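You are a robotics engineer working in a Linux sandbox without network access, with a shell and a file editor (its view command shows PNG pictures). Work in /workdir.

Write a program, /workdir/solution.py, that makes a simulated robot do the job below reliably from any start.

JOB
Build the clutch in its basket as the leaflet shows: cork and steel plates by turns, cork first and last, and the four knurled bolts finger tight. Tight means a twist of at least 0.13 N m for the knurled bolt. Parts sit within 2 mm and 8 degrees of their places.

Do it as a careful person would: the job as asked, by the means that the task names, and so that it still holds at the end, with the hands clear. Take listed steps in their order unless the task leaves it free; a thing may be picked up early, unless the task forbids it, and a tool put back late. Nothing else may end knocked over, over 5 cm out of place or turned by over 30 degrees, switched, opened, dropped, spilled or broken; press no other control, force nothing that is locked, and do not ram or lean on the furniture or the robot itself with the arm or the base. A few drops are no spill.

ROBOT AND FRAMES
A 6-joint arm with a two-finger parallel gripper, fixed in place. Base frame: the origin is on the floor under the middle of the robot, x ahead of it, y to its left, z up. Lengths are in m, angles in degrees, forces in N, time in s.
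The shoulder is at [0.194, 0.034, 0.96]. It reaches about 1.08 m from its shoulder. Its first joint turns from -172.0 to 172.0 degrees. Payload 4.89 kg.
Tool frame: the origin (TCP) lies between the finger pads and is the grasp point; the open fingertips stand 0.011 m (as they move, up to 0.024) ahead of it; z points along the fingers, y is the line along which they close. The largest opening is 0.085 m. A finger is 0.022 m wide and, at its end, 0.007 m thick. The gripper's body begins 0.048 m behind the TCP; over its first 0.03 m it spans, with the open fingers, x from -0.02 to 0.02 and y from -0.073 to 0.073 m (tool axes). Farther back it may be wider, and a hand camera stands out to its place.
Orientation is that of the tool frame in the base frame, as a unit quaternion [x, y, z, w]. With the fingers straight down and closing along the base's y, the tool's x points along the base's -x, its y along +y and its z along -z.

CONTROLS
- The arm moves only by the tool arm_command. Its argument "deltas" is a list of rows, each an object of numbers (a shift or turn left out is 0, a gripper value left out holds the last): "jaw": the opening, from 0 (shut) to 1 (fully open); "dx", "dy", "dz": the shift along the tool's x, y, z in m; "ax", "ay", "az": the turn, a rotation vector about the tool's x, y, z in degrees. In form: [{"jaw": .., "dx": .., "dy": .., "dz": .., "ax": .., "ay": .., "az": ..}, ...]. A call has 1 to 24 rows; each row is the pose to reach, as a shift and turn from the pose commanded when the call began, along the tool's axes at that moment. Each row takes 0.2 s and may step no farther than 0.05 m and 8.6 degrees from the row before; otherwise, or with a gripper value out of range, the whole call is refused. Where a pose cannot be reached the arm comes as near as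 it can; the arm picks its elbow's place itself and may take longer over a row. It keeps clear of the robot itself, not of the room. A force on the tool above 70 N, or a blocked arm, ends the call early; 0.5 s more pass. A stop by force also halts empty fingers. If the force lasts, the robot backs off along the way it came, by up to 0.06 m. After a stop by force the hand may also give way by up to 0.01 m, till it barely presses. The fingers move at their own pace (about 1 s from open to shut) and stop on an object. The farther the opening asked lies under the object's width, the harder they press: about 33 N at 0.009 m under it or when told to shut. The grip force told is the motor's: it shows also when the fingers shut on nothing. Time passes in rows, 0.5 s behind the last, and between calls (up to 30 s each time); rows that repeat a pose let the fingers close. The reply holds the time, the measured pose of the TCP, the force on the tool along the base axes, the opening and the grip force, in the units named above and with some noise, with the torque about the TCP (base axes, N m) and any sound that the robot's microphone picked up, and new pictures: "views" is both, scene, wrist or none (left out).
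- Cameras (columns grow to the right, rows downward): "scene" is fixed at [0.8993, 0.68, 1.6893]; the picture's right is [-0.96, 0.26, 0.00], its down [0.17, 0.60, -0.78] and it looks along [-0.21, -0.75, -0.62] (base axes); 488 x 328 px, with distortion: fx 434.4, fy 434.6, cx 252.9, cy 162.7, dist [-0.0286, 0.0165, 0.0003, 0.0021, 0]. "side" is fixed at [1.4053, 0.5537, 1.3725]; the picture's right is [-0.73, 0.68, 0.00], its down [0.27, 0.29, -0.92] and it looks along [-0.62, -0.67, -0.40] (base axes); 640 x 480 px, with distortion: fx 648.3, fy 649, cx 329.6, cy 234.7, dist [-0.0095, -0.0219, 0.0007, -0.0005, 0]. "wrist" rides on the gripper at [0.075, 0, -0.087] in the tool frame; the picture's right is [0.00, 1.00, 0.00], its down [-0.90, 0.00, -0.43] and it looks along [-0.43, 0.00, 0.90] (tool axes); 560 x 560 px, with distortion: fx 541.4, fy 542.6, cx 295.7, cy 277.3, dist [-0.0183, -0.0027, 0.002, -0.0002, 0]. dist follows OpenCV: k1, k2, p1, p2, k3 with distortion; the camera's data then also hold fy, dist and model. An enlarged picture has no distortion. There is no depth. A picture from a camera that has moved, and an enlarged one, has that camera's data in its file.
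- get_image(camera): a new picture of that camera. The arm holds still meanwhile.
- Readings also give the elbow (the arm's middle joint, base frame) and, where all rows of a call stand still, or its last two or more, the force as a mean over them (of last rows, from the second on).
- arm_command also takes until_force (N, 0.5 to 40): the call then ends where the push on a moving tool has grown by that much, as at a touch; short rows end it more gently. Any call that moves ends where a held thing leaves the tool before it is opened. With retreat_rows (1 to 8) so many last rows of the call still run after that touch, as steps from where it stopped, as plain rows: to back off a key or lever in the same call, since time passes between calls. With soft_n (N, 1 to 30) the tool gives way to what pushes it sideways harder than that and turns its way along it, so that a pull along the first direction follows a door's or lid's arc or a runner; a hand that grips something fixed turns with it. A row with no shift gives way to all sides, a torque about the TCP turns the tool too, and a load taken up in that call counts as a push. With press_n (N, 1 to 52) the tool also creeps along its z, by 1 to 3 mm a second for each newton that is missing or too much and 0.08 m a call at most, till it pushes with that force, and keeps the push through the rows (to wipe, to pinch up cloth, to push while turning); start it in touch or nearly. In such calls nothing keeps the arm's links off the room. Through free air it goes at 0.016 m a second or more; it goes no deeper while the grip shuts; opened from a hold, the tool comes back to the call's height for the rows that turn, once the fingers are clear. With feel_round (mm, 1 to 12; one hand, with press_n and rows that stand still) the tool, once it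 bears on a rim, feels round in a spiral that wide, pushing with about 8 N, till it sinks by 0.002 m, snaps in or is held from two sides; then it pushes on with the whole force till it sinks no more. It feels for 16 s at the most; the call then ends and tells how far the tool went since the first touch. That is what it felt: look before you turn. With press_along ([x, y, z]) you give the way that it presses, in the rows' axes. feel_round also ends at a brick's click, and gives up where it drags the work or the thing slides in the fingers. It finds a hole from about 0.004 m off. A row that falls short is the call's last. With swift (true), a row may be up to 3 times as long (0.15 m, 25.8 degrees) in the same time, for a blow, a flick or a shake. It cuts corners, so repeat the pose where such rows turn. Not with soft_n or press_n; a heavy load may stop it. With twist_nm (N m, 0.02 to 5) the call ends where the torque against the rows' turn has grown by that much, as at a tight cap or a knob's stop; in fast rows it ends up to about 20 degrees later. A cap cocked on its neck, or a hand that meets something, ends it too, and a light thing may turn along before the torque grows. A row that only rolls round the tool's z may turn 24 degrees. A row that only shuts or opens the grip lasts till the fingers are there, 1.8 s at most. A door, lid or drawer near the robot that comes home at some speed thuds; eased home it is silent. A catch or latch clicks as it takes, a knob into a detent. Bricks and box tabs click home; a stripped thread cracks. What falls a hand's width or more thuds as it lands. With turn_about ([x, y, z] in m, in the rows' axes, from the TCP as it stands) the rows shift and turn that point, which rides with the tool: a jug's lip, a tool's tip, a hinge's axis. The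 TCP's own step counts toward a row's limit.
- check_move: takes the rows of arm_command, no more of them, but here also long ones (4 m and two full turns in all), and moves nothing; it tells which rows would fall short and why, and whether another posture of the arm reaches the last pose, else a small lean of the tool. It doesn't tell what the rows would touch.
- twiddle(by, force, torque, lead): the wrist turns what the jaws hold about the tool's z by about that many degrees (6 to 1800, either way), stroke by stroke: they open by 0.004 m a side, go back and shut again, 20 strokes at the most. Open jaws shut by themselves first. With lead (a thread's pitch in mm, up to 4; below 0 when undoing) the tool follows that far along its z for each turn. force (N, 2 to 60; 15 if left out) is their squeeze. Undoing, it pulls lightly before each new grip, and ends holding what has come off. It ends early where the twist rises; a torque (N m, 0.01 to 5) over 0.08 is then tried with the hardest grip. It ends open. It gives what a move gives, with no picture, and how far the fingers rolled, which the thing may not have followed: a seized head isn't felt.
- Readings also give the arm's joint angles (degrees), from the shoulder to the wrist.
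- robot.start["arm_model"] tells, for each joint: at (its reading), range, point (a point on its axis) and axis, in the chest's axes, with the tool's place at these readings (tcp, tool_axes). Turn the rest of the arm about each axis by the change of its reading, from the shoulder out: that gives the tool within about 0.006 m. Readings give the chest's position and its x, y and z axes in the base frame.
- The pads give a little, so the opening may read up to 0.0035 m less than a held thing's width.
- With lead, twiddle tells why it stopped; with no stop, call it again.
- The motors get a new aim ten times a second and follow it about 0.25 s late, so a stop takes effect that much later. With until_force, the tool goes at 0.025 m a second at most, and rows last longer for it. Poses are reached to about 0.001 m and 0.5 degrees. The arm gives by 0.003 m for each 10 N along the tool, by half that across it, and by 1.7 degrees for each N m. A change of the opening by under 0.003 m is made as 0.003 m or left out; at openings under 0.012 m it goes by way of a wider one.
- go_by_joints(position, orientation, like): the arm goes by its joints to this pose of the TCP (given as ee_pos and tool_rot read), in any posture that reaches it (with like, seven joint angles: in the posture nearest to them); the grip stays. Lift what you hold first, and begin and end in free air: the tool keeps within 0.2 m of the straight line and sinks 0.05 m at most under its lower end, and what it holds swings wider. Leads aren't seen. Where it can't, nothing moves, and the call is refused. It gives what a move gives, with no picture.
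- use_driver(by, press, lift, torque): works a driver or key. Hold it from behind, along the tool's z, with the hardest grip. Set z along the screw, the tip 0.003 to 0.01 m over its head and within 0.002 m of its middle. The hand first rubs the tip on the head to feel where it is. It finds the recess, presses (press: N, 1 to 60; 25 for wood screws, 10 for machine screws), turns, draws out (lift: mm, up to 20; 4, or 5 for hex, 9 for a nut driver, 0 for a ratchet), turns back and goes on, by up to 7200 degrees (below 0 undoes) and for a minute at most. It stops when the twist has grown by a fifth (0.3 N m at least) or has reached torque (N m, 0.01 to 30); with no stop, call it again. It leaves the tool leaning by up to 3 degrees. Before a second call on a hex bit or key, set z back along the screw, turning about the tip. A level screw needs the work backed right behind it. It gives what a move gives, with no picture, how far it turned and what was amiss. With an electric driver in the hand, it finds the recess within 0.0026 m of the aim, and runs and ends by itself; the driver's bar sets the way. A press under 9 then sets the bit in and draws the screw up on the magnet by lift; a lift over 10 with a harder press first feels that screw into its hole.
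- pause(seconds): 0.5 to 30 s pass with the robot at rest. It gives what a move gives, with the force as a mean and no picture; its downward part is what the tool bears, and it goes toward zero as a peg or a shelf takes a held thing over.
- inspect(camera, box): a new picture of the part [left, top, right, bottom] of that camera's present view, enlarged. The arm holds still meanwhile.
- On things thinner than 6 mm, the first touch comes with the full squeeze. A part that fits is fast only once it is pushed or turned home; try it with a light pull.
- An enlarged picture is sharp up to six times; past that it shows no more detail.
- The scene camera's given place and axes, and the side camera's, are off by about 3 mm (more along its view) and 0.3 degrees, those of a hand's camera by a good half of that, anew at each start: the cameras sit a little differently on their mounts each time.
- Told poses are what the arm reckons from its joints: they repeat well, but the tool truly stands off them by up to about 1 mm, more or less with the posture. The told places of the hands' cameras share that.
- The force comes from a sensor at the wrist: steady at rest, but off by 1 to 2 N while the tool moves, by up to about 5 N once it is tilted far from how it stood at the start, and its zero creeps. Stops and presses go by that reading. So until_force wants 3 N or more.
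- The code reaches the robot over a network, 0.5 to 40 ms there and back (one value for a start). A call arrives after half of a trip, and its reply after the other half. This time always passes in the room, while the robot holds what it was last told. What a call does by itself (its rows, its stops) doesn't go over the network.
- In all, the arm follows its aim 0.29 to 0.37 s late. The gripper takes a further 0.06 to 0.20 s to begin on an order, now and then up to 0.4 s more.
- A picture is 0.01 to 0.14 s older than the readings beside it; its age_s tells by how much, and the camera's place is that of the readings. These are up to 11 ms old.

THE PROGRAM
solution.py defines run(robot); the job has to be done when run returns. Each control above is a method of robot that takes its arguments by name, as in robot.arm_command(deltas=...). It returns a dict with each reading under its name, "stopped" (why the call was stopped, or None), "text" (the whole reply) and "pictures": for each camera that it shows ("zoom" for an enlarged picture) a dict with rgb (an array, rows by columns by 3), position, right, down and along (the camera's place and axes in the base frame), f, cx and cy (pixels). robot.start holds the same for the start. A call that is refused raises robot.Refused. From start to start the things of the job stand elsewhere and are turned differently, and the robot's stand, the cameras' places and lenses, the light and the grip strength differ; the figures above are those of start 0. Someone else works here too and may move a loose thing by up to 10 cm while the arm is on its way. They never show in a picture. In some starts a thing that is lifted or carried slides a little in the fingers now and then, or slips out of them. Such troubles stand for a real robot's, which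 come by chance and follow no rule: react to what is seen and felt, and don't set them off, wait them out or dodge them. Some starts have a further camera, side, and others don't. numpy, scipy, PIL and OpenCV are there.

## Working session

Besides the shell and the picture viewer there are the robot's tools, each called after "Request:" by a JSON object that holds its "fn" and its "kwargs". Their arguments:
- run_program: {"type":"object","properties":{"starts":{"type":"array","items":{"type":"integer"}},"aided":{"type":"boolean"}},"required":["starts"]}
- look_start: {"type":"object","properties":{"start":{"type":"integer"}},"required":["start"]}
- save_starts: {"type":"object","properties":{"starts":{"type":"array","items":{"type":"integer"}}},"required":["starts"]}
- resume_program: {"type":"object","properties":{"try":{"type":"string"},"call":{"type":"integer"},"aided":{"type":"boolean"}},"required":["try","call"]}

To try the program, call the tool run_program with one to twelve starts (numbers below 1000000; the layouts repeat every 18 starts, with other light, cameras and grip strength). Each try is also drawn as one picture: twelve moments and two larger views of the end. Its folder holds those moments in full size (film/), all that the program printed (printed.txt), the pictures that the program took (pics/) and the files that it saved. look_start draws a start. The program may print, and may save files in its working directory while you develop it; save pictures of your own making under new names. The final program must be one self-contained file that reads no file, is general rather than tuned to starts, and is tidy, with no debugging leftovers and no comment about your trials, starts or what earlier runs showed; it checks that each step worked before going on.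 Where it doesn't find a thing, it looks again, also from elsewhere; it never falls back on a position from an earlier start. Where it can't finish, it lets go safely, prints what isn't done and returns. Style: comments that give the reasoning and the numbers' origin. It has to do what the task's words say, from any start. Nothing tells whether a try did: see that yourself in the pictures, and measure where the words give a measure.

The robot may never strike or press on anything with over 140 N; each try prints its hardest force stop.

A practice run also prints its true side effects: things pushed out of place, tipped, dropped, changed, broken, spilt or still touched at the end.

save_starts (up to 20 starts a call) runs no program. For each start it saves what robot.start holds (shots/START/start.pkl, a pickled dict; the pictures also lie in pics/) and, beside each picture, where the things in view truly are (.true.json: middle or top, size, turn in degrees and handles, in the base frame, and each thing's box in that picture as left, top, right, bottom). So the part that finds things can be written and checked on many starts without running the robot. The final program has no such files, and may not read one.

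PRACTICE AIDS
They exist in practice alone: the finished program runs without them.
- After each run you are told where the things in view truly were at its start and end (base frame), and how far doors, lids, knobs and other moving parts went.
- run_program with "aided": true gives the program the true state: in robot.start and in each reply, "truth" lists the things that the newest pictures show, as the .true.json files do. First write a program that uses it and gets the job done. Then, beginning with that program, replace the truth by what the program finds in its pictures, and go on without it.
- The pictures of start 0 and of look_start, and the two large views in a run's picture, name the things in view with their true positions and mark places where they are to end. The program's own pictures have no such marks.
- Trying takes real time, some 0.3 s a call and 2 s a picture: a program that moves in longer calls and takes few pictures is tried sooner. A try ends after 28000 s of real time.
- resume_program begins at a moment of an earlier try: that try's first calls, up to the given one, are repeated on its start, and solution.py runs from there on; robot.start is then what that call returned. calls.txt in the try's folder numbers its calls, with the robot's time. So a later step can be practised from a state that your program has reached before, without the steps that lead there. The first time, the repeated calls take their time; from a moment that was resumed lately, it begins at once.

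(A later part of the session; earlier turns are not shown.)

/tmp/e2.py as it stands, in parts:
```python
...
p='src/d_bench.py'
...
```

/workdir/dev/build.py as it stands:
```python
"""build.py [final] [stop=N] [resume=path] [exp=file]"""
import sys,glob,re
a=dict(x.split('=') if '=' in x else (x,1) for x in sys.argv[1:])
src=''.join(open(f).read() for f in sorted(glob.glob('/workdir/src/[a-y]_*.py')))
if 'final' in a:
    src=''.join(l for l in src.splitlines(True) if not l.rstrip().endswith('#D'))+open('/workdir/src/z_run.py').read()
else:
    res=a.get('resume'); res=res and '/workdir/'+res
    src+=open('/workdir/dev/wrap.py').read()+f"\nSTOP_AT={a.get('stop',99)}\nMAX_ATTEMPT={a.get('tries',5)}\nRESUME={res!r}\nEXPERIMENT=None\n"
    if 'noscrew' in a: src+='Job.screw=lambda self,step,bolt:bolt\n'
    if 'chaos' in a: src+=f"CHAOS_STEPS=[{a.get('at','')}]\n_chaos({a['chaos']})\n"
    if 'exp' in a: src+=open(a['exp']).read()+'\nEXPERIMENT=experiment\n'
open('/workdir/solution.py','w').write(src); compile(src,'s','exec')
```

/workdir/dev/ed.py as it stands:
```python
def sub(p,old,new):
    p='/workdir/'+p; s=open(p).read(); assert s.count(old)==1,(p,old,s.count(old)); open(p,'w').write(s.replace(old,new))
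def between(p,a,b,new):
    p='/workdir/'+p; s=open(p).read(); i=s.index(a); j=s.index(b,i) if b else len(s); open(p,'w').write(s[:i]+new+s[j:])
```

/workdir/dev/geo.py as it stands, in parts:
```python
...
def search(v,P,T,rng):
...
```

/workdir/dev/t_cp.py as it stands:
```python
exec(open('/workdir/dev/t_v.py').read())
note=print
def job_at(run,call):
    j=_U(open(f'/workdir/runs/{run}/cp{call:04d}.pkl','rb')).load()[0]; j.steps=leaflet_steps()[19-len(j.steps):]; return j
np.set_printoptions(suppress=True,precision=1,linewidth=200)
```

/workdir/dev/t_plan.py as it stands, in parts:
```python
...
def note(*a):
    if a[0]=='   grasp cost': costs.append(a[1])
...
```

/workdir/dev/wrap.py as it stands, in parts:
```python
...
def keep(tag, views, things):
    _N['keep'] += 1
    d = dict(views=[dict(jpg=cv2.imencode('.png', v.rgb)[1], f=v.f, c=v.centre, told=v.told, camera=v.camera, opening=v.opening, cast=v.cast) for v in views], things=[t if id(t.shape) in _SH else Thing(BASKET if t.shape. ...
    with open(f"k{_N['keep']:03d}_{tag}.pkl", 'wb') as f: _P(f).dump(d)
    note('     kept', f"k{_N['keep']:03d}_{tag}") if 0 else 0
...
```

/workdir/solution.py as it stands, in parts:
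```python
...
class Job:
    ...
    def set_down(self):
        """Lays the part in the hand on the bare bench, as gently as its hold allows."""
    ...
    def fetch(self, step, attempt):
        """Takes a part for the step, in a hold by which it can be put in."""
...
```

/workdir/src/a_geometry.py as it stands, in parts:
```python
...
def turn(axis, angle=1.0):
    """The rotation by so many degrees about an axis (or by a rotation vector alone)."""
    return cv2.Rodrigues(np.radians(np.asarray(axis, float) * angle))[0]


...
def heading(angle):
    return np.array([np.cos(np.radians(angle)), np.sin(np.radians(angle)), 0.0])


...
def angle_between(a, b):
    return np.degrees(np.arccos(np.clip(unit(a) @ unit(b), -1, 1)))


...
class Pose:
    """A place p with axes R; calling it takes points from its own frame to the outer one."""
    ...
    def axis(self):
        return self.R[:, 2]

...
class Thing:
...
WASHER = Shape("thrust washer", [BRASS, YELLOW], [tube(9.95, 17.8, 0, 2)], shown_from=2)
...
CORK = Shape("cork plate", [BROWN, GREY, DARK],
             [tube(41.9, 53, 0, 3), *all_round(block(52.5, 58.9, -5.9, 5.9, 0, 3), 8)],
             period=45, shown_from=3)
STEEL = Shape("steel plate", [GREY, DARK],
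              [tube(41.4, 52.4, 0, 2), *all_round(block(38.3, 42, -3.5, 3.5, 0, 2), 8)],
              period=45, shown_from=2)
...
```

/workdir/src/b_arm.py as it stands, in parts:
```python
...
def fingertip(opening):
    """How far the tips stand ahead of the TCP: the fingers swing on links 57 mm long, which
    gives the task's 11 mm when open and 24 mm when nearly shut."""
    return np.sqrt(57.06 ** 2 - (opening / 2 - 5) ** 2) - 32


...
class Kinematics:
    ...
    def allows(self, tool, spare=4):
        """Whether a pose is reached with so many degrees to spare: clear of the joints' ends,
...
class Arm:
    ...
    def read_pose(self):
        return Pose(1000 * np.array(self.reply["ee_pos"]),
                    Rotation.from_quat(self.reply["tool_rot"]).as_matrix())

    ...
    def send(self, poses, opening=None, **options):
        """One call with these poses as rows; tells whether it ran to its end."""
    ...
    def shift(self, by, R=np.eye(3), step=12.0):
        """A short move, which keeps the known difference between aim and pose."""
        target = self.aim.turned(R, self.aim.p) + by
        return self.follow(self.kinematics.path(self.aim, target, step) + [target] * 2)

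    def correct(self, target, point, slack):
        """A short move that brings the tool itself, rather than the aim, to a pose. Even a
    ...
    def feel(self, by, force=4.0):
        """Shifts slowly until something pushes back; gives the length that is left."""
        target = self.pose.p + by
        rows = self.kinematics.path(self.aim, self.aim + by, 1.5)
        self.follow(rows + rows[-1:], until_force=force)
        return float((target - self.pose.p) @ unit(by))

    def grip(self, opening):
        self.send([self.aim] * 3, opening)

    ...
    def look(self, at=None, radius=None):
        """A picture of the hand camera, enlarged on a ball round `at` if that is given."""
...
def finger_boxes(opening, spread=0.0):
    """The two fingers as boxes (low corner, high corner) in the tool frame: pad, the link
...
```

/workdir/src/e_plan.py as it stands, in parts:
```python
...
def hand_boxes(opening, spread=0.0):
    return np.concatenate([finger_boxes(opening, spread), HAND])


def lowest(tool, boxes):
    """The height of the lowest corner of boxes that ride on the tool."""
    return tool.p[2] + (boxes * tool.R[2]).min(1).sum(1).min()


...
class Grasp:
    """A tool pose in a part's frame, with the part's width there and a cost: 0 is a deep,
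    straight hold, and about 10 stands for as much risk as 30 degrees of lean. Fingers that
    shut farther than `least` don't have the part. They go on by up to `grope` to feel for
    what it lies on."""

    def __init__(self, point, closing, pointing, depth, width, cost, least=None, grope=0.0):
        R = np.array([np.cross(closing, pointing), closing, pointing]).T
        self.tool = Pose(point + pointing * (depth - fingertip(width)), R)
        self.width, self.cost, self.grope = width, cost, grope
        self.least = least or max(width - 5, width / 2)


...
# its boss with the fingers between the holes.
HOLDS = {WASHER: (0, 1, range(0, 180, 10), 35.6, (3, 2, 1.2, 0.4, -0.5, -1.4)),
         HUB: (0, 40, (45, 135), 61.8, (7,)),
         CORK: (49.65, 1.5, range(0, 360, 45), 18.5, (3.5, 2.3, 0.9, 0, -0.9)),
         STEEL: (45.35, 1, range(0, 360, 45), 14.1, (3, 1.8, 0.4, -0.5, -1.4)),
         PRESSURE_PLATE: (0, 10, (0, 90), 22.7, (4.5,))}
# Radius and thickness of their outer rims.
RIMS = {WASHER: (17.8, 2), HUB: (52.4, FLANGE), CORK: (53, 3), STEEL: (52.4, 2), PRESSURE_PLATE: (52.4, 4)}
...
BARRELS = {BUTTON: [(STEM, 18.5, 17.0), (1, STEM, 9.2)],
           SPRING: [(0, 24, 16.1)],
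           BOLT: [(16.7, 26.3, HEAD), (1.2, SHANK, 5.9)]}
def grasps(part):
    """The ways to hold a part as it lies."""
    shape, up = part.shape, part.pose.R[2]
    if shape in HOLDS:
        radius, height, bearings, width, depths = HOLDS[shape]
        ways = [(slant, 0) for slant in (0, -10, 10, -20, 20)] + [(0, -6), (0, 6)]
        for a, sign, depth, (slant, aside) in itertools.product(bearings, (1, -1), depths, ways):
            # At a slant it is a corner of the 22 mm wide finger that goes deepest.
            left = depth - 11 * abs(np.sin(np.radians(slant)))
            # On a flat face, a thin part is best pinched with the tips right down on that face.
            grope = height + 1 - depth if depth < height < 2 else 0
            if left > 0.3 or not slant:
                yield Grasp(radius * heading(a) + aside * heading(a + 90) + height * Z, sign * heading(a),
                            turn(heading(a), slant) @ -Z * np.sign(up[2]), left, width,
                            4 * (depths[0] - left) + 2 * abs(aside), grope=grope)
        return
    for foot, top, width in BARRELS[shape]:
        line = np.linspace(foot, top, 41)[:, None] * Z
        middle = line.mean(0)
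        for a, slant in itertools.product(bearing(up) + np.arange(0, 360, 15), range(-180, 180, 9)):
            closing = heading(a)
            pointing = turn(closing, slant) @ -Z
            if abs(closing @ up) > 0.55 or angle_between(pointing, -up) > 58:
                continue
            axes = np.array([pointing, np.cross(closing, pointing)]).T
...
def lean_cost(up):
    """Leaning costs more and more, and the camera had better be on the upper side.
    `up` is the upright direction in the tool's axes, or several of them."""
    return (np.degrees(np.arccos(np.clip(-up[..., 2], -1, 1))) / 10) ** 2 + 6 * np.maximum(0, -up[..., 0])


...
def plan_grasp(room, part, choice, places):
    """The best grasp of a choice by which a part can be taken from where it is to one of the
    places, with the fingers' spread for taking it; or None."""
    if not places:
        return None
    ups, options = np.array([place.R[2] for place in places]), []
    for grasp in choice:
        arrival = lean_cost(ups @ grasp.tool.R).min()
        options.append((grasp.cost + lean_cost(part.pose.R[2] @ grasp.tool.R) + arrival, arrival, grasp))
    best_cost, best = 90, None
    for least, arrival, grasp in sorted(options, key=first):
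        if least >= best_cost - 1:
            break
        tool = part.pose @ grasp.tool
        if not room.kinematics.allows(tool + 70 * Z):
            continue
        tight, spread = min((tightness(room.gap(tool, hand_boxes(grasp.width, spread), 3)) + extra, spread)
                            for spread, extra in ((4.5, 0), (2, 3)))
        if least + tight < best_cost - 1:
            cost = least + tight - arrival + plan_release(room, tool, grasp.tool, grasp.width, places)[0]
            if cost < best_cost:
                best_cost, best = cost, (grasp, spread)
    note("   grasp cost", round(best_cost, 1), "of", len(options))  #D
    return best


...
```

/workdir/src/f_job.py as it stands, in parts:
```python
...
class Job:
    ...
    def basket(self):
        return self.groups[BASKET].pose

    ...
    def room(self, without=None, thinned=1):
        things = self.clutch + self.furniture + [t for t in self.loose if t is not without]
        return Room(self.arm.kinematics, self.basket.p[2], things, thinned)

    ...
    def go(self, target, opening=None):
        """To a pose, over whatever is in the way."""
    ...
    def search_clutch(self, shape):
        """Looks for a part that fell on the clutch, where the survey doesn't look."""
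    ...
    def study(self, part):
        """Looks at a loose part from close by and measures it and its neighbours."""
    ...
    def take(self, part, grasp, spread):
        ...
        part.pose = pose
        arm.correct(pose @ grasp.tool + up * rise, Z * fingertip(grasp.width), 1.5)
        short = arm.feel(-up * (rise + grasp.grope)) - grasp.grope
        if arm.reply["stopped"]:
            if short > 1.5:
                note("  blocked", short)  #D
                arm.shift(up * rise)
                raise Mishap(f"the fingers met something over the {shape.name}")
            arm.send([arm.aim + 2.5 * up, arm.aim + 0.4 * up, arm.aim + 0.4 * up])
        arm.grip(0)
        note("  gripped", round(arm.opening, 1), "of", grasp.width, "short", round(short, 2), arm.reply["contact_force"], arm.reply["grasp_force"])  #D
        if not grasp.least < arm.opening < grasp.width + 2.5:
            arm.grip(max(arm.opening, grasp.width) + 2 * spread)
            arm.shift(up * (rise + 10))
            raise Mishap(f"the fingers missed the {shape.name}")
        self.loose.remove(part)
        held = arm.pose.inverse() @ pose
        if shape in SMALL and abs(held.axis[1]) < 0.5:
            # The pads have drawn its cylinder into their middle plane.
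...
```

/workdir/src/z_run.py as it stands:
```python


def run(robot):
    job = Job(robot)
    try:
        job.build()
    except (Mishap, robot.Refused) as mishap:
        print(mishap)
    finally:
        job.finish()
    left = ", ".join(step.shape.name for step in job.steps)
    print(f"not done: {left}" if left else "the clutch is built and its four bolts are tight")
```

Request:
{"fn": "resume_program", "kwargs": {"try": "031_start24", "call": 54}}

```text
start 24: the program ran to its end; ended at 138 s after 23 calls; force stops 0; side effects: none; picture: runs/038_start24/film.png
truly, at the start (base frame, m): thrust washer middle [0.672, -0.542, 0.759], turned -135.0 degrees; clutch hub middle [0.414, -0.407, 0.764], turned 35.0 degrees; pressure plate middle [0.315, -0.683, 0.764], turned 112.0 degrees; cork plate middle [0.66, -0.207, 0.759], turned -135.0 degrees; steel plate middle [0.313, -0.554, 0.759], turned -135.0 degrees; cork plate middle [0.554, -0.313, 0.759], turned -135.0 degrees; steel plate middle [0.207, -0.66, 0.759], turned -135.0 degrees; cork plate middle [0.762, -0.309, 0.759], turned -135.0 degrees; steel plate middle [0.415, -0.655, 0.759], turned -135.0 degrees; cork plate middle [0.656, -0.415, 0.759], turned -135.0 degrees; thrust button middle [0.641, -0.668, 0.75], turned -59.0 degrees; clutch spring middle [0.742, -0.018, 0.752], turned 119.0 degrees; clutch spring middle [0.683, -0.071, 0.752], turned -134.0 degrees; clutch spring middle [0.807, -0.414, 0.752], turned -81.0 degrees; clutch spring middle [0.866, -0.15, 0.752], turned 20.0 degrees; knurled bolt middle [0.093, -0.649, 0.749], turned 168.0 degrees
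truly, at the end (base frame, m): thrust washer middle [0.554, -0.543, 0.775], turned -150.0 degrees; clutch hub middle [0.414, -0.407, 0.764], turned 35.0 degrees; pressure plate middle [0.315, -0.683, 0.764], turned 112.0 degrees; cork plate middle [0.66, -0.207, 0.759], turned -135.0 degrees; steel plate middle [0.313, -0.554, 0.759], turned -135.0 degrees; cork plate middle [0.554, -0.313, 0.759], turned -135.0 degrees; steel plate middle [0.207, -0.66, 0.759], turned -135.0 degrees; cork plate middle [0.762, -0.309, 0.759], turned -135.0 degrees; steel plate middle [0.415, -0.655, 0.759], turned -135.0 degrees; cork plate middle [0.656, -0.415, 0.759], turned -135.0 degrees; thrust button middle [0.641, -0.668, 0.75], turned -59.0 degrees; clutch spring middle [0.742, -0.018, 0.752], turned 119.0 degrees; clutch spring middle [0.683, -0.071, 0.752], turned -134.0 degrees; clutch spring middle [0.807, -0.414, 0.752], turned -81.0 degrees; clutch spring middle [0.866, -0.15, 0.752], turned 20.0 degrees; knurled bolt middle [0.093, -0.649, 0.749], turned 168.0 degrees
lution.py", line 1685, in study
    raise Mishap(f"the {part.shape.name} isn't where it was")
<run_path>.Mishap: the thrust washer isn't where it was

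steps left 19
```

```bash
cd /workdir && cut -c1-150 runs/038_start24/log.txt; python3 dev/build.py resume=runs/031_start22/cp0086.pkl exp=dev/x_corner.py
```

```text
[  58    22]   fallen thrust washer 0.93 [-22.4 -17.6  34. ] tilt 2
[  62    37]   study thrust washer 0.94 [ 556.  -528.8  774.2] [-0.3  0.3  0.5] tilt 0.1
[  66    44] 25 touch 10.0 open 41.3 [-0.9, -0.2, 1.9] tip 33.58 grip 0.2
[  67    47]   grip open 0.0 [-0.1, 1.7, 7.9] tip 34.7 grip 21.6
[  68    49]   STOPPED arm_command stopped in row 3: the held thing left the tool; the commanded pose is now the measured one
[  68    49]   SHORT [ -0.92540436  -0.52223379 -11.98898182] [-51.04697548  50.4842307   61.16308125  95.34026708 109.21472981 -48.35158455] stopped 
[  68    49]   lifted open 0.0 [-0.5, 0.4, 0.6] tip 59.7 grip 18.8
[  69    51]   shaken open 0.0 [-0.6, -0.3, 1.3] tip 60.2 grip 18.7
[  71    54]   SHORT [-0.63109759 -0.10373718 10.54275709] [-51.05286793  53.44158396  63.10944441 100.27444745 109.32317053 -48.38228517] None
[  73    57]   SHORT [  0.1   0.1 -10.7] [-51.06654575  50.30817632  61.09472691  95.05044957 109.41934551 -48.36735614] None
[  77    62]   study thrust washer 0.01 [ 557.6 -528.5  774.5] [1.5 0.3 0.3] tilt 2.4
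[  77    62] Traceback (most recent call last):
  File "solution.py", line 2062, in run
    try: EXPERIMENT(job) if EXPERIMENT else _build(job, attempt)
         ~~~~~~~~~~^^^^^
  File "solution.py", line 2095, in experiment
    job.study(part); room=job.room(part); opts=[]
    ~~~~~~~~~^^^^^^
  File "solution.py", line 1685, in study
    raise Mishap(f"the {part.shape.name} isn't where it was")
<run_path>.Mishap: the thrust washer isn't where it was

[  77    62] END steps left 19 clock 137.7 cpu 19 MB 212
```

Request:
{"fn": "resume_program", "kwargs": {"try": "031_start22", "call": 86}}

```text
start 22: the program ran to its end; ended at 248 s after 76 calls; force stops 0; side effects: none; picture: runs/039_start22/film.png
truly, at the start (base frame, m): thrust washer middle [0.611, 0.459, 0.759], turned -39.0 degrees; clutch hub middle [0.441, 0.234, 0.764], turned -38.0 degrees; pressure plate middle [0.786, 0.146, 0.766], turned 26.0 degrees; cork plate middle [0.246, 0.473, 0.759], turned -47.0 degrees; steel plate middle [0.579, 0.125, 0.759], turned -42.0 degrees; cork plate middle [0.349, 0.363, 0.759], turned -47.0 degrees; steel plate middle [0.691, 0.024, 0.759], turned -42.0 degrees; cork plate middle [0.352, 0.571, 0.759], turned -47.0 degrees; steel plate middle [0.675, 0.232, 0.759], turned -42.0 degrees; cork plate middle [0.454, 0.461, 0.759], turned -47.0 degrees; thrust button middle [0.863, 0.253, 0.75], turned -108.0 degrees; clutch spring middle [0.318, 0.74, 0.752], turned -11.0 degrees; clutch spring middle [0.113, 0.603, 0.752], turned -1.0 degrees; clutch spring middle [0.243, 0.65, 0.76], turned -171.0 degrees; clutch spring middle [0.192, 0.4, 0.752], turned -178.0 degrees; knurled bolt middle [0.73, -0.093, 0.749], turned -149.0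 degrees
truly, at the end (base frame, m): clutch hub middle [0.562, 0.35, 0.8], turned -44.0 degrees; pressure plate middle [0.786, 0.146, 0.766], turned 26.0 degrees; cork plate middle [0.246, 0.473, 0.759], turned -47.0 degrees; steel plate middle [0.579, 0.125, 0.759], turned -42.0 degrees; cork plate middle [0.349, 0.363, 0.759], turned -47.0 degrees; steel plate middle [0.534, 0.629, 0.741], turned 3.0 degrees; cork plate middle [0.352, 0.571, 0.759], turned -47.0 degrees; steel plate middle [0.675, 0.232, 0.759], turned -42.0 degrees; cork plate middle [0.454, 0.461, 0.759], turned -47.0 degrees; thrust button middle [0.863, 0.253, 0.75], turned -108.0 degrees; clutch spring middle [0.318, 0.74, 0.752], turned -11.0 degrees; clutch spring middle [0.113, 0.603, 0.752], turned -1.0 degrees; clutch spring middle [0.243, 0.65, 0.76], turned -171.0 degrees; clutch spring middle [0.192, 0.4, 0.752], turned -178.0 degrees; knurled bolt middle [0.73, -0.093, 0.749], turned -149.0 degrees; knurled bolt middle [0.842, -0.042, 0.749], turned 80.0 degrees
steps left 17
```

```bash
cd /workdir && cut -c1-150 runs/039_start22/log.txt
```

```text
[  90     5]   study steel plate 0.9 [691.3  25.8 757.5] [-0.3  0.   0.5] tilt 0.8
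[  90     5]    grasp cost 6.0 of 272
[  92     7]   hover 0.85 [-0.4  -0.23 -0.05] lean 1 spread 4.5
[  95    14]   gripped 14.4 of 14.1 short 0.0 [0.0, -0.4, -0.3] 39.0
[  99    36]   set down steel plate 0 4 [533. 627. 743.] short 2.5
[ 105    42]   study steel plate 0.95 [533.6 627.4 739.5] [ 0.6  0.5 -2.5] tilt 0.2
[ 110    53] 25 touch 10.7 open 18.9 [-0.2, -0.9, 0.5] tip -0.68 grip 0.1
[ 111    55]   grip open 14.1 [-0.1, -0.9, 0.4] tip -0.6 grip 38.7
[ 112    59]   lifted open 14.1 [-0.1, -0.9, -1.1] tip 38.9 grip 38.1
[ 113    65]   shaken open 14.1 [-0.6, -1.0, -0.6] tip 39.36 grip 38.5
[ 121    76]   study steel plate 0.92 [533.5 627.3 739.3] [-0.2 -0.  -0.1] tilt 0.5
[ 125    82] 15 touch 10.7 open 19.5 [0.4, 0.0, 0.7] tip -0.46 grip 0.0
[ 126    85]   grip open 14.1 [0.6, -0.4, 0.5] tip -0.49 grip 38.6
[ 127    89]   lifted open 14.1 [0.0, -0.8, -1.2] tip 39.61 grip 39.2
[ 128    96]   shaken open 14.1 [0.0, -0.9, -0.2] tip 39.21 grip 39.2
[ 136   108]   study steel plate 0.92 [534.  628.3 739.4] [0.5 1.  0. ] tilt 0.5
[ 140   115] 8 touch 10.4 open 19.2 [-0.4, -0.8, 0.4] tip -0.63 grip 0.0
[ 141   117]   grip open 14.1 [-0.1, -0.6, 0.7] tip -0.49 grip 38.8
[ 142   119]   lifted open 14.1 [-0.6, -0.5, -1.2] tip 39.31 grip 38.4
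[ 143   124]   shaken open 14.1 [-0.1, -1.0, -0.3] tip 39.31 grip 38.3
[ 151   139]   study steel plate 0.88 [534.1 629.7 739.6] [0.1 1.4 0.2] tilt 0.5
[ 155   144] 35 touch 10.3 open 19.2 [-0.2, -1.6, 0.9] tip -0.66 grip 0.1
[ 156   147]   grip open 14.1 [-0.2, -1.2, 0.7] tip -0.66 grip 38.6
[ 157   151]   lifted open 14.1 [-0.5, -1.2, -0.6] tip 39.34 grip 38.5
[ 158   155]   shaken open 14.1 [-0.4, -0.8, -0.2] tip 39.48 grip 38.6
[ 162   164] END steps left 17 clock 247.5 cpu 4 MB 181
```

```bash
cd /workdir && cat > dev/x_corner.py <<'EOF'
def experiment(job):
    arm=job.arm; shape=WASHER
    tip=lambda: round(lowest(arm.read_pose(),finger_boxes(arm.opening)[[0,3]])-job.basket.p[2],2)
    st=lambda *a: note(*a,'open',round(arm.opening,1),arm.reply['contact_force'],'tip',tip(),'grip',arm.reply['grasp_force'])
    for slant,inset,r,w in (22,2,13.9,7.9),(35,0.7,13.9,7.9),(8,2,0,35.6),(15,1.5,0,35.6),(40,0,0,35.6),(15,3,13.9,7.9):
        job.search_clutch(WASHER); part=job.loose[-1]
        job.study(part); room=job.room(part); opts=[]
        for a,sg,s in itertools.product(range(0,360,shape.period or 10),(1,-1),(slant,-slant)):
            c=heading(a); pt=turn(c,s)@-Z*np.sign(part.pose.axis[2]); side=np.cross(c,pt); side=side*np.sign(-side@part.pose.R[2])
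            g=Grasp(r*c+Z*(1-np.sign(part.pose.axis[2]))-side*(11-inset),sg*c,pt,0,w,0); tool=part.pose@g.tool
            gap=room.gap(tool+5*Z,hand_boxes(w,2.5),4)
            if gap>1 and arm.kinematics.allows(tool+100*Z): opts.append((lean_cost(tool.R[2])-gap,tool))
        if opts:
            tool=min(opts,key=first)[1]
            job.go(tool+25*Z,w+3.5); arm.look(part.centre,70)
            arm.correct(tool+6*Z,Z*fingertip(w),1.5)
            left=arm.feel(-16*Z); st(slant,r,'touch',round(left,1))
            arm.grip(w-5); st('  grip')
            keep('x',[arm.look(arm.pose(Z*24),40)],[Thing(WASHER,Pose(arm.pose(Z*24)))])
            arm.shift(40*Z); st('  lifted')
            keep('x',[arm.look(arm.pose(Z*24),40)],[Thing(WASHER,Pose(arm.pose(Z*24)))]); arm.shift(-36*Z)
            arm.grip(w+4); arm.shift(40*Z)
        else: note('none',slant)
        job.loose.remove(part)
EOF
python3 dev/build.py resume=runs/031_start24/cp0054.pkl exp=dev/x_corner.py
```

```text
(no output)
```

Request:
{"fn": "resume_program", "kwargs": {"try": "031_start24", "call": 54}}

```text
start 24: the program ran to its end; ended at 328 s after 107 calls; force stops 0; side effects: none; picture: runs/040_start24/film.png
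truly, at the start (base frame, m): thrust washer middle [0.672, -0.542, 0.759], turned -135.0 degrees; clutch hub middle [0.414, -0.407, 0.764], turned 35.0 degrees; pressure plate middle [0.315, -0.683, 0.764], turned 112.0 degrees; cork plate middle [0.66, -0.207, 0.759], turned -135.0 degrees; steel plate middle [0.313, -0.554, 0.759], turned -135.0 degrees; cork plate middle [0.554, -0.313, 0.759], turned -135.0 degrees; steel plate middle [0.207, -0.66, 0.759], turned -135.0 degrees; cork plate middle [0.762, -0.309, 0.759], turned -135.0 degrees; steel plate middle [0.415, -0.655, 0.759], turned -135.0 degrees; cork plate middle [0.656, -0.415, 0.759], turned -135.0 degrees; thrust button middle [0.641, -0.668, 0.75], turned -59.0 degrees; clutch spring middle [0.742, -0.018, 0.752], turned 119.0 degrees; clutch spring middle [0.683, -0.071, 0.752], turned -134.0 degrees; clutch spring middle [0.807, -0.414, 0.752], turned -81.0 degrees; clutch spring middle [0.866, -0.15, 0.752], turned 20.0 degrees; knurled bolt middle [0.093, -0.649, 0.749], turned 168.0 degrees
truly, at the end (base frame, m): thrust washer middle [0.554, -0.527, 0.775], turned -151.0 degrees; clutch hub middle [0.414, -0.407, 0.764], turned 35.0 degrees; pressure plate middle [0.315, -0.683, 0.764], turned 112.0 degrees; cork plate middle [0.66, -0.207, 0.759], turned -135.0 degrees; steel plate middle [0.313, -0.554, 0.759], turned -135.0 degrees; cork plate middle [0.554, -0.313, 0.759], turned -135.0 degrees; steel plate middle [0.207, -0.66, 0.759], turned -135.0 degrees; cork plate middle [0.762, -0.309, 0.759], turned -135.0 degrees; steel plate middle [0.415, -0.655, 0.759], turned -135.0 degrees; cork plate middle [0.656, -0.415, 0.759], turned -135.0 degrees; thrust button middle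 [0.641, -0.668, 0.75], turned -59.0 degrees; clutch spring middle [0.742, -0.018, 0.752], turned 119.0 degrees; clutch spring middle [0.683, -0.071, 0.752], turned -134.0 degrees; clutch spring middle [0.807, -0.414, 0.752], turned -81.0 degrees; clutch spring middle [0.866, -0.15, 0.752], turned 20.0 degrees; knurled bolt middle [0.093, -0.649, 0.749], turned 168.0 degrees
steps left 19
```

```bash
cd /workdir && cut -c1-130 runs/040_start24/log.txt | grep -v "fallen\|SHORT"
```

```text
[  62    33]   study thrust washer 0.94 [ 556.  -528.9  773.6] [-0.3  0.2 -0. ] tilt 1.4
[  68    45] 22 13.9 touch 11.0 open 10.9 [0.1, -0.4, -0.1] tip 33.18 grip 0.0
[  69    48]   grip open 0.0 [0.0, -0.5, 2.5] tip 34.7 grip 22.1
[  71    50]   STOPPED arm_command stopped in row 3: the held thing left the tool; the commanded pose is now the measured one
[  71    50]   lifted open 2.0 [0.3, -0.7, -1.0] tip 61.62 grip 0.1
[  83    98]   study thrust washer 0.95 [ 556.5 -527.5  773.9] [ 0.2 -0.1 -0. ] tilt 1.1
[  87   104] 35 13.9 touch 10.5 open 11.3 [-0.2, 0.0, -1.5] tip 33.42 grip 0.0
[  88   109]   grip open 0.0 [0.3, -0.8, 2.1] tip 34.73 grip 21.7
[  90   111]   STOPPED arm_command stopped in row 3: the held thing left the tool; the commanded pose is now the measured one
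[  90   111]   lifted open 2.0 [0.2, -0.5, -1.7] tip 60.55 grip 0.1
[ 102   159]   study thrust washer 0.95 [ 557.5 -526.8  773.5] [-0.3 -0.1 -0.5] tilt 1.1
[ 107   171] 8 0 touch 10.2 open 39.8 [-0.3, -0.8, 1.0] tip 33.36 grip 0.0
[ 108   174]   grip open 35.5 [-0.5, -0.8, 2.9] tip 33.53 grip 18.4
[ 110   179]   lifted open 35.5 [0.0, -0.4, 0.5] tip 72.93 grip 17.7
[ 122   228]   study thrust washer 0.94 [ 558.2 -527.   774.2] [0.  0.3 0.4] tilt 1.2
[ 126   235] 15 0 touch 9.7 open 39.8 [0.0, -0.5, 1.2] tip 33.26 grip 0.2
[ 127   237]   grip open 35.5 [-1.1, -0.8, 2.8] tip 33.29 grip 18.4
[ 129   242]   lifted open 35.5 [-0.5, -0.1, -0.2] tip 72.69 grip 18.0
[ 141   294]   study thrust washer 0.95 [ 557.8 -527.1  773.9] [0.1 0.2 0.4] tilt 1.2
[ 141   295] none 40
[ 149   334]   study thrust washer 0.94 [ 557.8 -527.2  773.9] [ 0.1 -0.1  0.4] tilt 1.5
[ 154   343] 15 13.9 touch 10.7 open 11.7 [-0.2, 0.7, -0.7] tip 33.12 grip 0.1
[ 155   346]   grip open 0.0 [-0.2, 0.2, 2.1] tip 34.92 grip 21.6
[ 157   348]   STOPPED arm_command stopped in row 3: the held thing left the tool; the commanded pose is now the measured one
[ 157   348]   lifted open 2.0 [-0.1, 0.5, -1.0] tip 59.04 grip 0.0
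[ 161   356] END steps left 19 clock 328.0 cpu 104 MB 273
```

```bash
cd /workdir && cat > /tmp/e4.py <<'EOF'
exec(open('/workdir/dev/ed.py').read())
p='src/e_plan.py'
sub(p,"(3, 2, 1.2, 0.4, -0.5, -1.4)),","(3, 2)),")
sub(p,"(3.5, 2.3, 0.9, 0, -0.9)),","(3.5, 2.3)),")
sub(p,"(3, 1.8, 0.4, -0.5, -1.4)),","(3, 1.8)),")
between(p,"        ways = [(slant, 0) for slant","    for foot, top, width in BARRELS[shape]:",'''        ways = [(slant, 0, depth) for slant in (0, -10, 10, -20, 20) for depth in depths] + [(0, 6, depths[0]), (0, -6, depths[0])]
        if shape in THIN:
            # Lying flat, these can't be had with the tips' blunt ends, which ride up on them.
            # The pads' corners do bite, when they are right down on the face underneath.
            ways += [(slant, 9 * np.sign(slant), depth) for slant in (-15, -10, 10, 15) for depth in (2.5, -0.5, -1.5)]
        for a, sign, (slant, aside, depth) in itertools.product(bearings, (1, -1), ways):
            closing, pointing = heading(a), turn(heading(a), slant) @ -Z * np.sign(up[2])
            # `depth` is that of the 22 mm wide pad's lower corner; at the spot less is left.
            left = depth - (11 - abs(aside)) * abs(np.sin(np.radians(slant)))
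            if depth < 0 or shape.height - height + left > 2.7:
                yield Grasp(radius * closing + height * Z + aside * np.cross(closing, pointing), sign * closing, pointing,
                            left, width, 4 * (depths[0] - left) + 1.5 * abs(aside), grope=6 * (depth < 0))
        return
''')
sub(p,"# Radius and thickness of their outer rims.","THIN = (WASHER, CORK, STEEL)\n# Radius and thickness of their outer rims.")
sub(p,'''shut farther than `least` don't have the part. They go on by up to `grope` to feel for
    what it lies on."""''','''shut farther than `least` don't have the part. With `grope` they go on by up to that much,
    to feel for what it lies on."""''')
sub(p,"least or max(width - 5, width / 2)","least or max(width - 4, width / 2)")
sub(p,"for spread, extra in ((4.5, 0), (2, 3)))","for spread, extra in ([(2, 0)] if grasp.grope else [(4.5, 0), (2, 3)]))")
p='src/f_job.py'
sub(p,'''            arm.send([arm.aim + 2.5 * up, arm.aim + 0.4 * up, arm.aim + 0.4 * up])
        arm.grip(0)
''','''            if not grasp.grope:
                arm.send([arm.aim + 2.5 * up, arm.aim + 0.4 * up, arm.aim + 0.4 * up])
        arm.grip(grasp.least - 1.5 if grasp.grope else 0)  # a full squeeze would force a thin rim out
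''')
EOF
python3 /tmp/e4.py && python3 dev/build.py && cat > /tmp/t5.py <<'EOF'
exec(open('/workdir/dev/t_cp.py').read())
for up in 0,180:
  part=Thing(STEEL,Pose((0,0,0),turn(X,up)))
  for g in list(grasps(part))[:24]:
    tool=part.pose@g.tool
    c=min((tool([x,0,fingertip(g.width)]) for x in (-11,11)),key=lambda p:p[2])
    if g.grope: print(up,round(angle_between(tool.axis,-Z)),'corner',c,'cost',round(g.cost,1))
EOF
python3 /tmp/t5.py; grep -h gripped runs/0[23]*/log.txt | awk '{d=$(NF-8)}1' | python3 -c "
import sys,re,collections
d=collections.defaultdict(list)
for l in sys.stdin:
    m=re.search(r'gripped (\S+) of (\S+)',l); a,b=float(m[1]),float(m[2])
    if a>1: d[round(b,1)].append(round(a-b,1))
for k,v in sorted(d.items()): print(k,len(v),min(v),max(v))"
```

```text
0 15 corner [45.4  2.2  1.5] cost 29.6
0 15 corner [45.4  2.5  2.4] cost 33.6
0 10 corner [45.4  2.1  1.5] cost 28.9
0 10 corner [45.4  2.3  2.5] cost 32.9
0 10 corner [45.4 -2.1  1.5] cost 28.9
0 10 corner [45.4 -2.3  2.5] cost 32.9
0 15 corner [45.4 -2.2  1.5] cost 29.6
0 15 corner [45.4 -2.5  2.4] cost 33.6
0 15 corner [45.4  2.2  1.5] cost 29.6
0 15 corner [45.4  2.5  2.4] cost 33.6
180 15 corner [45.4  2.2 -0.5] cost 29.6
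180 15 corner [45.4  2.5  0.4] cost 33.6
180 10 corner [45.4  2.1 -0.5] cost 28.9
180 10 corner [45.4  2.3  0.5] cost 32.9
180 10 corner [45.4 -2.1 -0.5] cost 28.9
180 10 corner [45.4 -2.3  0.5] cost 32.9
180 15 corner [45.4 -2.2 -0.5] cost 29.6
180 15 corner [45.4 -2.5  0.4] cost 33.6
180 15 corner [45.4  2.2 -0.5] cost 29.6
180 15 corner [45.4  2.5  0.4] cost 33.6
5.9 1 -0.8 -0.8
9.2 1 0.1 0.1
14.1 84 0.2 0.4
16.1 49 -0.2 0.4
16.5 18 -0.2 0.4
17.0 20 -0.7 -0.1
18.0 49 -0.9 0.1
18.5 103 -0.2 0.0
19.0 1 -1.3 -1.3
20.0 1 0.1 0.1
22.7 37 0.0 0.2
24.4 1 -0.3 -0.3
26.8 1 -6.8 -6.8
35.6 32 -0.1 0.4
61.8 29 -0.3 -0.1
```

```bash
cd /workdir && cat >> dev/wrap.py <<'EOF'
def _lay(at):
    plain = Job.insert; seen = set()
    def insert(self, step):
        n = 19 - len(self.steps)
        if n not in seen and n in at:
            seen.add(n); self.set_down(); self.fetch(step, 0)
        return plain(self, step)
    Job.insert = insert
EOF
sed -i "s|    if 'exp' in a:|    if 'lay' in a: src+=f\"_lay([{a['lay']}])\\\\n\"\n    if 'exp' in a:|" dev/build.py && python3 dev/build.py noscrew stop=6 tries=4 lay=0,2,3,4,5 && tail -n 3 solution.py
```

```text
EXPERIMENT=None
Job.screw=lambda self,step,bolt:bolt
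_lay([0,2,3,4,5])
```

Request:
{"fn": "run_program", "kwargs": {"starts": [0,1,2,3,4,5]}}

```text
start 0: the program ran to its end; ended at 873 s after 531 calls; force stops 0; side effects: none; picture: runs/041_start0/film.png
truly, at the start (base frame, m): thrust washer middle [0.736, -0.545, 0.759], turned -135.0 degrees; clutch hub middle [0.475, -0.412, 0.764], turned 167.0 degrees; pressure plate middle [0.394, -0.767, 0.766], turned -157.0 degrees; cork plate middle [0.691, -0.177, 0.759], turned -135.0 degrees; steel plate middle [0.384, -0.554, 0.759], turned -135.0 degrees; cork plate middle [0.585, -0.283, 0.759], turned -135.0 degrees; steel plate middle [0.278, -0.66, 0.759], turned -135.0 degrees; cork plate middle [0.793, -0.279, 0.759], turned -135.0 degrees; steel plate middle [0.486, -0.655, 0.759], turned -135.0 degrees; cork plate middle [0.687, -0.385, 0.759], turned -135.0 degrees; thrust button middle [0.351, -0.644, 0.758], turned -61.0 degrees; clutch spring middle [0.872, -0.1, 0.752], turned -84.0 degrees; clutch spring middle [0.74, -0.073, 0.752], turned 120.0 degrees; clutch spring middle [0.959, -0.333, 0.752], turned 38.0 degrees; clutch spring middle [0.819, -0.053, 0.752], turned -172.0 degrees; knurled bolt middle [0.136, -0.811, 0.749], turned -135.0 degrees
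truly, at the end (base frame, m): thrust washer middle [0.597, -0.527, 0.775], turned -150.0 degrees; clutch hub middle [0.597, -0.527, 0.8], turned 135.0 degrees; pressure plate middle [0.394, -0.767, 0.766], turned -157.0 degrees; cork plate middle [0.691, -0.177, 0.759], turned -135.0 degrees; steel plate middle [0.418, -0.516, 0.753], turned -135.0 degrees; cork plate middle [0.598, -0.527, 0.781], turned -135.0 degrees; steel plate middle [0.597, -0.526, 0.789], turned -90.0 degrees; cork plate middle [0.953, -0.041, 0.741], turned -134.0 degrees; steel plate middle [0.597, -0.527, 0.784], turned -135.0 degrees; cork plate middle [0.598, -0.527, 0.786], turned -135.0 degrees; thrust button middle [0.351, -0.644, 0.758], turned -61.0 degrees; clutch spring middle [0.872, -0.1, 0.752], turned -84.0 degrees; clutch spring middle [0.74, -0.073, 0.752], turned 120.0 degrees; clutch spring middle [0.959, -0.333, 0.752], turned 38.0 degrees; clutch spring middle [0.819, -0.053, 0.752], turned -172.0 degrees; knurled bolt middle [0.136, -0.811, 0.749], turned -135.0 degrees
thrust washer: the fingers missed the thrust washer
cork plate: a part slipped out of the fingers
cork plate: the cork plate has been moved
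steel plate: a move ended early (stopped in row 6: the held thing left the tool; the commanded pose is now the measured one)
cork plate: a part slipped out of the fingers
cork plate: a part slipped out of the fingers
cork plate: a move ended early (stopped in row 4: the held thing left the tool; the commanded pose is now the measured one)
steel plate: the fingers missed the steel plate
steps left 13

start 1: the program ran to its end; ended at 487 s after 289 calls; force stops 0; side effects: none; picture: runs/041_start1/film.png
truly, at the start (base frame, m): thrust washer middle [0.669, -0.646, 0.759], turned -138.0 degrees; clutch hub middle [0.409, -0.481, 0.764], turned 107.0 degrees; pressure plate middle [0.309, -0.776, 0.765], turned 31.0 degrees; cork plate middle [0.66, -0.278, 0.759], turned -135.0 degrees; steel plate middle [0.314, -0.618, 0.759], turned -136.0 degrees; cork plate middle [0.554, -0.384, 0.759], turned -135.0 degrees; steel plate middle [0.207, -0.723, 0.759], turned -136.0 degrees; cork plate middle [0.762, -0.38, 0.759], turned -135.0 degrees; steel plate middle [0.415, -0.721, 0.759], turned -136.0 degrees; cork plate middle [0.656, -0.486, 0.759], turned -135.0 degrees; thrust button middle [0.502, -0.503, 0.748], turned -18.0 degrees; clutch spring middle [0.918, -0.276, 0.752], turned 165.0 degrees; clutch spring middle [0.959, -0.42, 0.752], turned -154.0 degrees; clutch spring middle [0.852, -0.16, 0.752], turned 134.0 degrees; clutch spring middle [0.847, -0.219, 0.752], turned -169.0 degrees; knurled bolt middle [0.104, -0.764, 0.751], turned 119.0 degrees
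truly, at the end (base frame, m): thrust washer middle [0.528, -0.598, 0.775], turned -154.0 degrees; clutch hub middle [0.527, -0.597, 0.8], turned 135.0 degrees; pressure plate middle [0.309, -0.776, 0.765], turned 31.0 degrees; cork plate middle [0.66, -0.278, 0.759], turned -135.0 degrees; steel plate middle [0.527, -0.598, 0.784], turned -135.0 degrees; cork plate middle [0.554, -0.384, 0.759], turned -135.0 degrees; steel plate middle [0.528, -0.597, 0.789], turned -135.0 degrees; cork plate middle [0.526, -0.598, 0.781], turned 180.0 degrees; steel plate middle [0.415, -0.721, 0.759], turned -136.0 degrees; cork plate middle [0.527, -0.597, 0.786], turned -90.0 degrees; thrust button middle [0.502, -0.503, 0.748], turned -18.0 degrees; clutch spring middle [0.918, -0.276, 0.752], turned 165.0 degrees; clutch spring middle [0.959, -0.42, 0.752], turned -154.0 degrees; clutch spring middle [0.852, -0.16, 0.752], turned 134.0 degrees; clutch spring middle [0.847, -0.219, 0.752], turned -169.0 degrees; knurled bolt middle [0.104, -0.764, 0.751], turned 119.0 degrees
steel plate: a part slipped out of the fingers
steps left 13

start 2: the program ran to its end; ended at 500 s after 289 calls; force stops 0; side effects: none; picture: runs/041_start2/film.png
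truly, at the start (base frame, m): thrust washer middle [0.649, -0.58, 0.759], turned -140.0 degrees; clutch hub middle [0.377, -0.446, 0.764], turned -76.0 degrees; pressure plate middle [0.278, -0.755, 0.765], turned 109.0 degrees; cork plate middle [0.624, -0.242, 0.759], turned -135.0 degrees; steel plate middle [0.284, -0.585, 0.759], turned -133.0 degrees; cork plate middle [0.518, -0.348, 0.759], turned -135.0 degrees; steel plate middle [0.181, -0.695, 0.759], turned -133.0 degrees; cork plate middle [0.726, -0.344, 0.759], turned -135.0 degrees; steel plate middle [0.389, -0.684, 0.759], turned -133.0 degrees; cork plate middle [0.62, -0.45, 0.759], turned -135.0 degrees; thrust button middle [0.632, -0.523, 0.75], turned 128.0 degrees; clutch spring middle [0.533, -0.215, 0.752], turned -129.0 degrees; clutch spring middle [0.818, -0.387, 0.752], turned 107.0 degrees; clutch spring middle [0.886, -0.436, 0.752], turned -49.0 degrees; clutch spring middle [0.799, -0.15, 0.752], turned -88.0 degrees; knurled bolt middle [0.052, -0.686, 0.749], turned 173.0 degrees
truly, at the end (base frame, m): thrust washer middle [0.491, -0.563, 0.775], turned -154.0 degrees; clutch hub middle [0.491, -0.562, 0.8], turned -45.0 degrees; pressure plate middle [0.278, -0.755, 0.765], turned 109.0 degrees; cork plate middle [0.624, -0.242, 0.759], turned -135.0 degrees; steel plate middle [0.492, -0.562, 0.784], turned -90.0 degrees; cork plate middle [0.518, -0.348, 0.759], turned -135.0 degrees; steel plate middle [0.491, -0.563, 0.789], turned -90.0 degrees; cork plate middle [0.492, -0.562, 0.781], turned -135.0 degrees; steel plate middle [0.389, -0.684, 0.759], turned -133.0 degrees; cork plate middle [0.492, -0.562, 0.786], turned -135.0 degrees; thrust button middle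 [0.632, -0.523, 0.75], turned 128.0 degrees; clutch spring middle [0.533, -0.215, 0.752], turned -129.0 degrees; clutch spring middle [0.818, -0.387, 0.752], turned 107.0 degrees; clutch spring middle [0.886, -0.436, 0.752], turned -49.0 degrees; clutch spring middle [0.799, -0.15, 0.752], turned -88.0 degrees; knurled bolt middle [0.052, -0.686, 0.749], turned 173.0 degrees
cork plate: a part slipped out of the fingers
steps left 13

start 3: the program ran to its end; ended at 579 s after 334 calls; force stops 0; side effects: none; picture: runs/041_start3/film.png
truly, at the start (base frame, m): thrust washer middle [0.729, -0.577, 0.759], turned -139.0 degrees; clutch hub middle [0.502, -0.389, 0.764], turned -129.0 degrees; pressure plate middle [0.38, -0.715, 0.766], turned 70.0 degrees; cork plate middle [0.73, -0.207, 0.759], turned -135.0 degrees; steel plate middle [0.392, -0.533, 0.759], turned -137.0 degrees; cork plate middle [0.624, -0.313, 0.759], turned -135.0 degrees; steel plate middle [0.282, -0.635, 0.759], turned -137.0 degrees; cork plate middle [0.832, -0.309, 0.759], turned -135.0 degrees; steel plate middle [0.49, -0.638, 0.759], turned -137.0 degrees; cork plate middle [0.726, -0.415, 0.759], turned -135.0 degrees; thrust button middle [0.413, -0.843, 0.75], turned -134.0 degrees; clutch spring middle [0.961, -0.247, 0.752], turned -121.0 degrees; clutch spring middle [0.863, -0.405, 0.752], turned 117.0 degrees; clutch spring middle [0.564, -0.252, 0.752], turned 179.0 degrees; clutch spring middle [0.937, -0.069, 0.752], turned -8.0 degrees; knurled bolt middle [0.134, -0.747, 0.749], turned -59.0 degrees
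truly, at the end (base frame, m): thrust washer middle [0.597, -0.527, 0.775], turned -138.0 degrees; clutch hub middle [0.598, -0.527, 0.8], turned -135.0 degrees; pressure plate middle [0.38, -0.715, 0.766], turned 70.0 degrees; cork plate middle [0.597, -0.527, 0.786], turned -135.0 degrees; steel plate middle [0.597, -0.526, 0.789], turned -135.0 degrees; cork plate middle [0.624, -0.313, 0.759], turned -135.0 degrees; steel plate middle [0.597, -0.527, 0.784], turned -90.0 degrees; cork plate middle [0.597, -0.527, 0.781], turned -135.0 degrees; steel plate middle [0.49, -0.638, 0.759], turned -137.0 degrees; cork plate middle [0.085, -0.829, 0.741], turned 179.0 degrees; thrust button middle [0.413, -0.843, 0.75], turned -134.0 degrees; clutch spring middle [0.961, -0.247, 0.752], turned -121.0 degrees; clutch spring middle [0.863, -0.405, 0.752], turned 117.0 degrees; clutch spring middle [0.564, -0.252, 0.752], turned 179.0 degrees; clutch spring middle [0.937, -0.069, 0.752], turned -8.0 degrees; knurled bolt middle [0.134, -0.747, 0.749], turned -59.0 degrees
cork plate: a part slipped out of the fingers
cork plate: a part slipped out of the fingers
steps left 13

start 4: the program ran to its end; ended at 545 s after 333 calls; force stops 0; side effects: none; picture: runs/041_start4/film.png
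truly, at the start (base frame, m): thrust washer middle [0.611, 0.459, 0.759], turned -39.0 degrees; clutch hub middle [0.441, 0.234, 0.764], turned -38.0 degrees; pressure plate middle [0.786, 0.146, 0.766], turned 26.0 degrees; cork plate middle [0.246, 0.473, 0.759], turned -47.0 degrees; steel plate middle [0.579, 0.125, 0.759], turned -42.0 degrees; cork plate middle [0.349, 0.363, 0.759], turned -47.0 degrees; steel plate middle [0.691, 0.024, 0.759], turned -42.0 degrees; cork plate middle [0.352, 0.571, 0.759], turned -47.0 degrees; steel plate middle [0.675, 0.232, 0.759], turned -42.0 degrees; cork plate middle [0.454, 0.461, 0.759], turned -47.0 degrees; thrust button middle [0.863, 0.253, 0.75], turned -108.0 degrees; clutch spring middle [0.318, 0.74, 0.752], turned -11.0 degrees; clutch spring middle [0.113, 0.603, 0.752], turned -1.0 degrees; clutch spring middle [0.243, 0.65, 0.76], turned -171.0 degrees; clutch spring middle [0.192, 0.4, 0.752], turned -178.0 degrees; knurled bolt middle [0.73, -0.093, 0.749], turned -149.0 degrees
truly, at the end (base frame, m): thrust washer middle [0.563, 0.35, 0.775], turned -38.0 degrees; clutch hub middle [0.562, 0.35, 0.8], turned -45.0 degrees; pressure plate middle [0.786, 0.146, 0.766], turned 26.0 degrees; cork plate middle [0.246, 0.473, 0.759], turned -47.0 degrees; steel plate middle [0.562, 0.35, 0.789], turned -45.0 degrees; cork plate middle [0.562, 0.35, 0.786], turned -45.0 degrees; steel plate middle [0.562, 0.35, 0.784], turned -45.0 degrees; cork plate middle [0.562, 0.35, 0.781], turned -90.0 degrees; steel plate middle [0.675, 0.232, 0.759], turned -42.0 degrees; cork plate middle [0.526, 0.571, 0.741], turned -67.0 degrees; thrust button middle [0.863, 0.253, 0.75], turned -108.0 degrees; clutch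 spring middle [0.318, 0.74, 0.752], turned -11.0 degrees; clutch spring middle [0.113, 0.603, 0.752], turned -1.0 degrees; clutch spring middle [0.243, 0.65, 0.76], turned -171.0 degrees; clutch spring middle [0.192, 0.4, 0.752], turned -178.0 degrees; knurled bolt middle [0.73, -0.093, 0.749], turned -149.0 degrees
cork plate: a part slipped out of the fingers
cork plate: a move ended early (stopped in row 7: the held thing left the tool; the commanded pose is now the measured one)
steps left 13

start 5: the program ran to its end; ended at 359 s after 188 calls; force stops 0; side effects: none; picture: runs/041_start5/film.png
truly, at the start (base frame, m): thrust washer middle [0.699, -0.461, 0.759], turned -132.0 degrees; clutch hub middle [0.396, -0.309, 0.764], turned -101.0 degrees; pressure plate middle [0.351, -0.638, 0.767], turned 133.0 degrees; cork plate middle [0.66, -0.136, 0.759], turned -135.0 degrees; steel plate middle [0.313, -0.483, 0.759], turned -135.0 degrees; cork plate middle [0.554, -0.243, 0.759], turned -135.0 degrees; steel plate middle [0.207, -0.589, 0.759], turned -135.0 degrees; cork plate middle [0.762, -0.238, 0.759], turned -135.0 degrees; steel plate middle [0.415, -0.585, 0.759], turned -135.0 degrees; cork plate middle [0.655, -0.344, 0.759], turned -135.0 degrees; thrust button middle [0.33, -0.492, 0.758], turned 78.0 degrees; clutch spring middle [0.596, -0.068, 0.752], turned -125.0 degrees; clutch spring middle [0.856, -0.283, 0.752], turned -80.0 degrees; clutch spring middle [0.811, -0.466, 0.752], turned 112.0 degrees; clutch spring middle [0.766, -0.435, 0.752], turned 37.0 degrees; knurled bolt middle [0.079, -0.668, 0.749], turned -6.0 degrees
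truly, at the end (base frame, m): thrust washer middle [0.812, -0.367, 0.741], turned -116.0 degrees; clutch hub middle [0.396, -0.309, 0.764], turned -101.0 degrees; pressure plate middle [0.351, -0.638, 0.767], turned 133.0 degrees; cork plate middle [0.66, -0.136, 0.759], turned -135.0 degrees; steel plate middle [0.313, -0.483, 0.759], turned -135.0 degrees; cork plate middle [0.554, -0.243, 0.759], turned -135.0 degrees; steel plate middle [0.207, -0.589, 0.759], turned -135.0 degrees; cork plate middle [0.762, -0.238, 0.759], turned -135.0 degrees; steel plate middle [0.415, -0.585, 0.759], turned -135.0 degrees; cork plate middle [0.655, -0.344, 0.759], turned -135.0 degrees; thrust button middle [0.33, -0.492, 0.758], turned 78.0 degrees; clutch spring middle [0.596, -0.068, 0.752], turned -125.0 degrees; clutch spring middle [0.856, -0.283, 0.752], turned -80.0 degrees; clutch spring middle [0.811, -0.466, 0.752], turned 112.0 degrees; clutch spring middle [0.766, -0.435, 0.752], turned 37.0 degrees; knurled bolt middle [0.079, -0.668, 0.749], turned -6.0 degrees
thrust washer: the fingers missed the thrust washer
thrust washer: the fingers missed the thrust washer
thrust washer: the fingers missed the thrust washer
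thrust washer: the fingers missed the thrust washer
steps left 19
```

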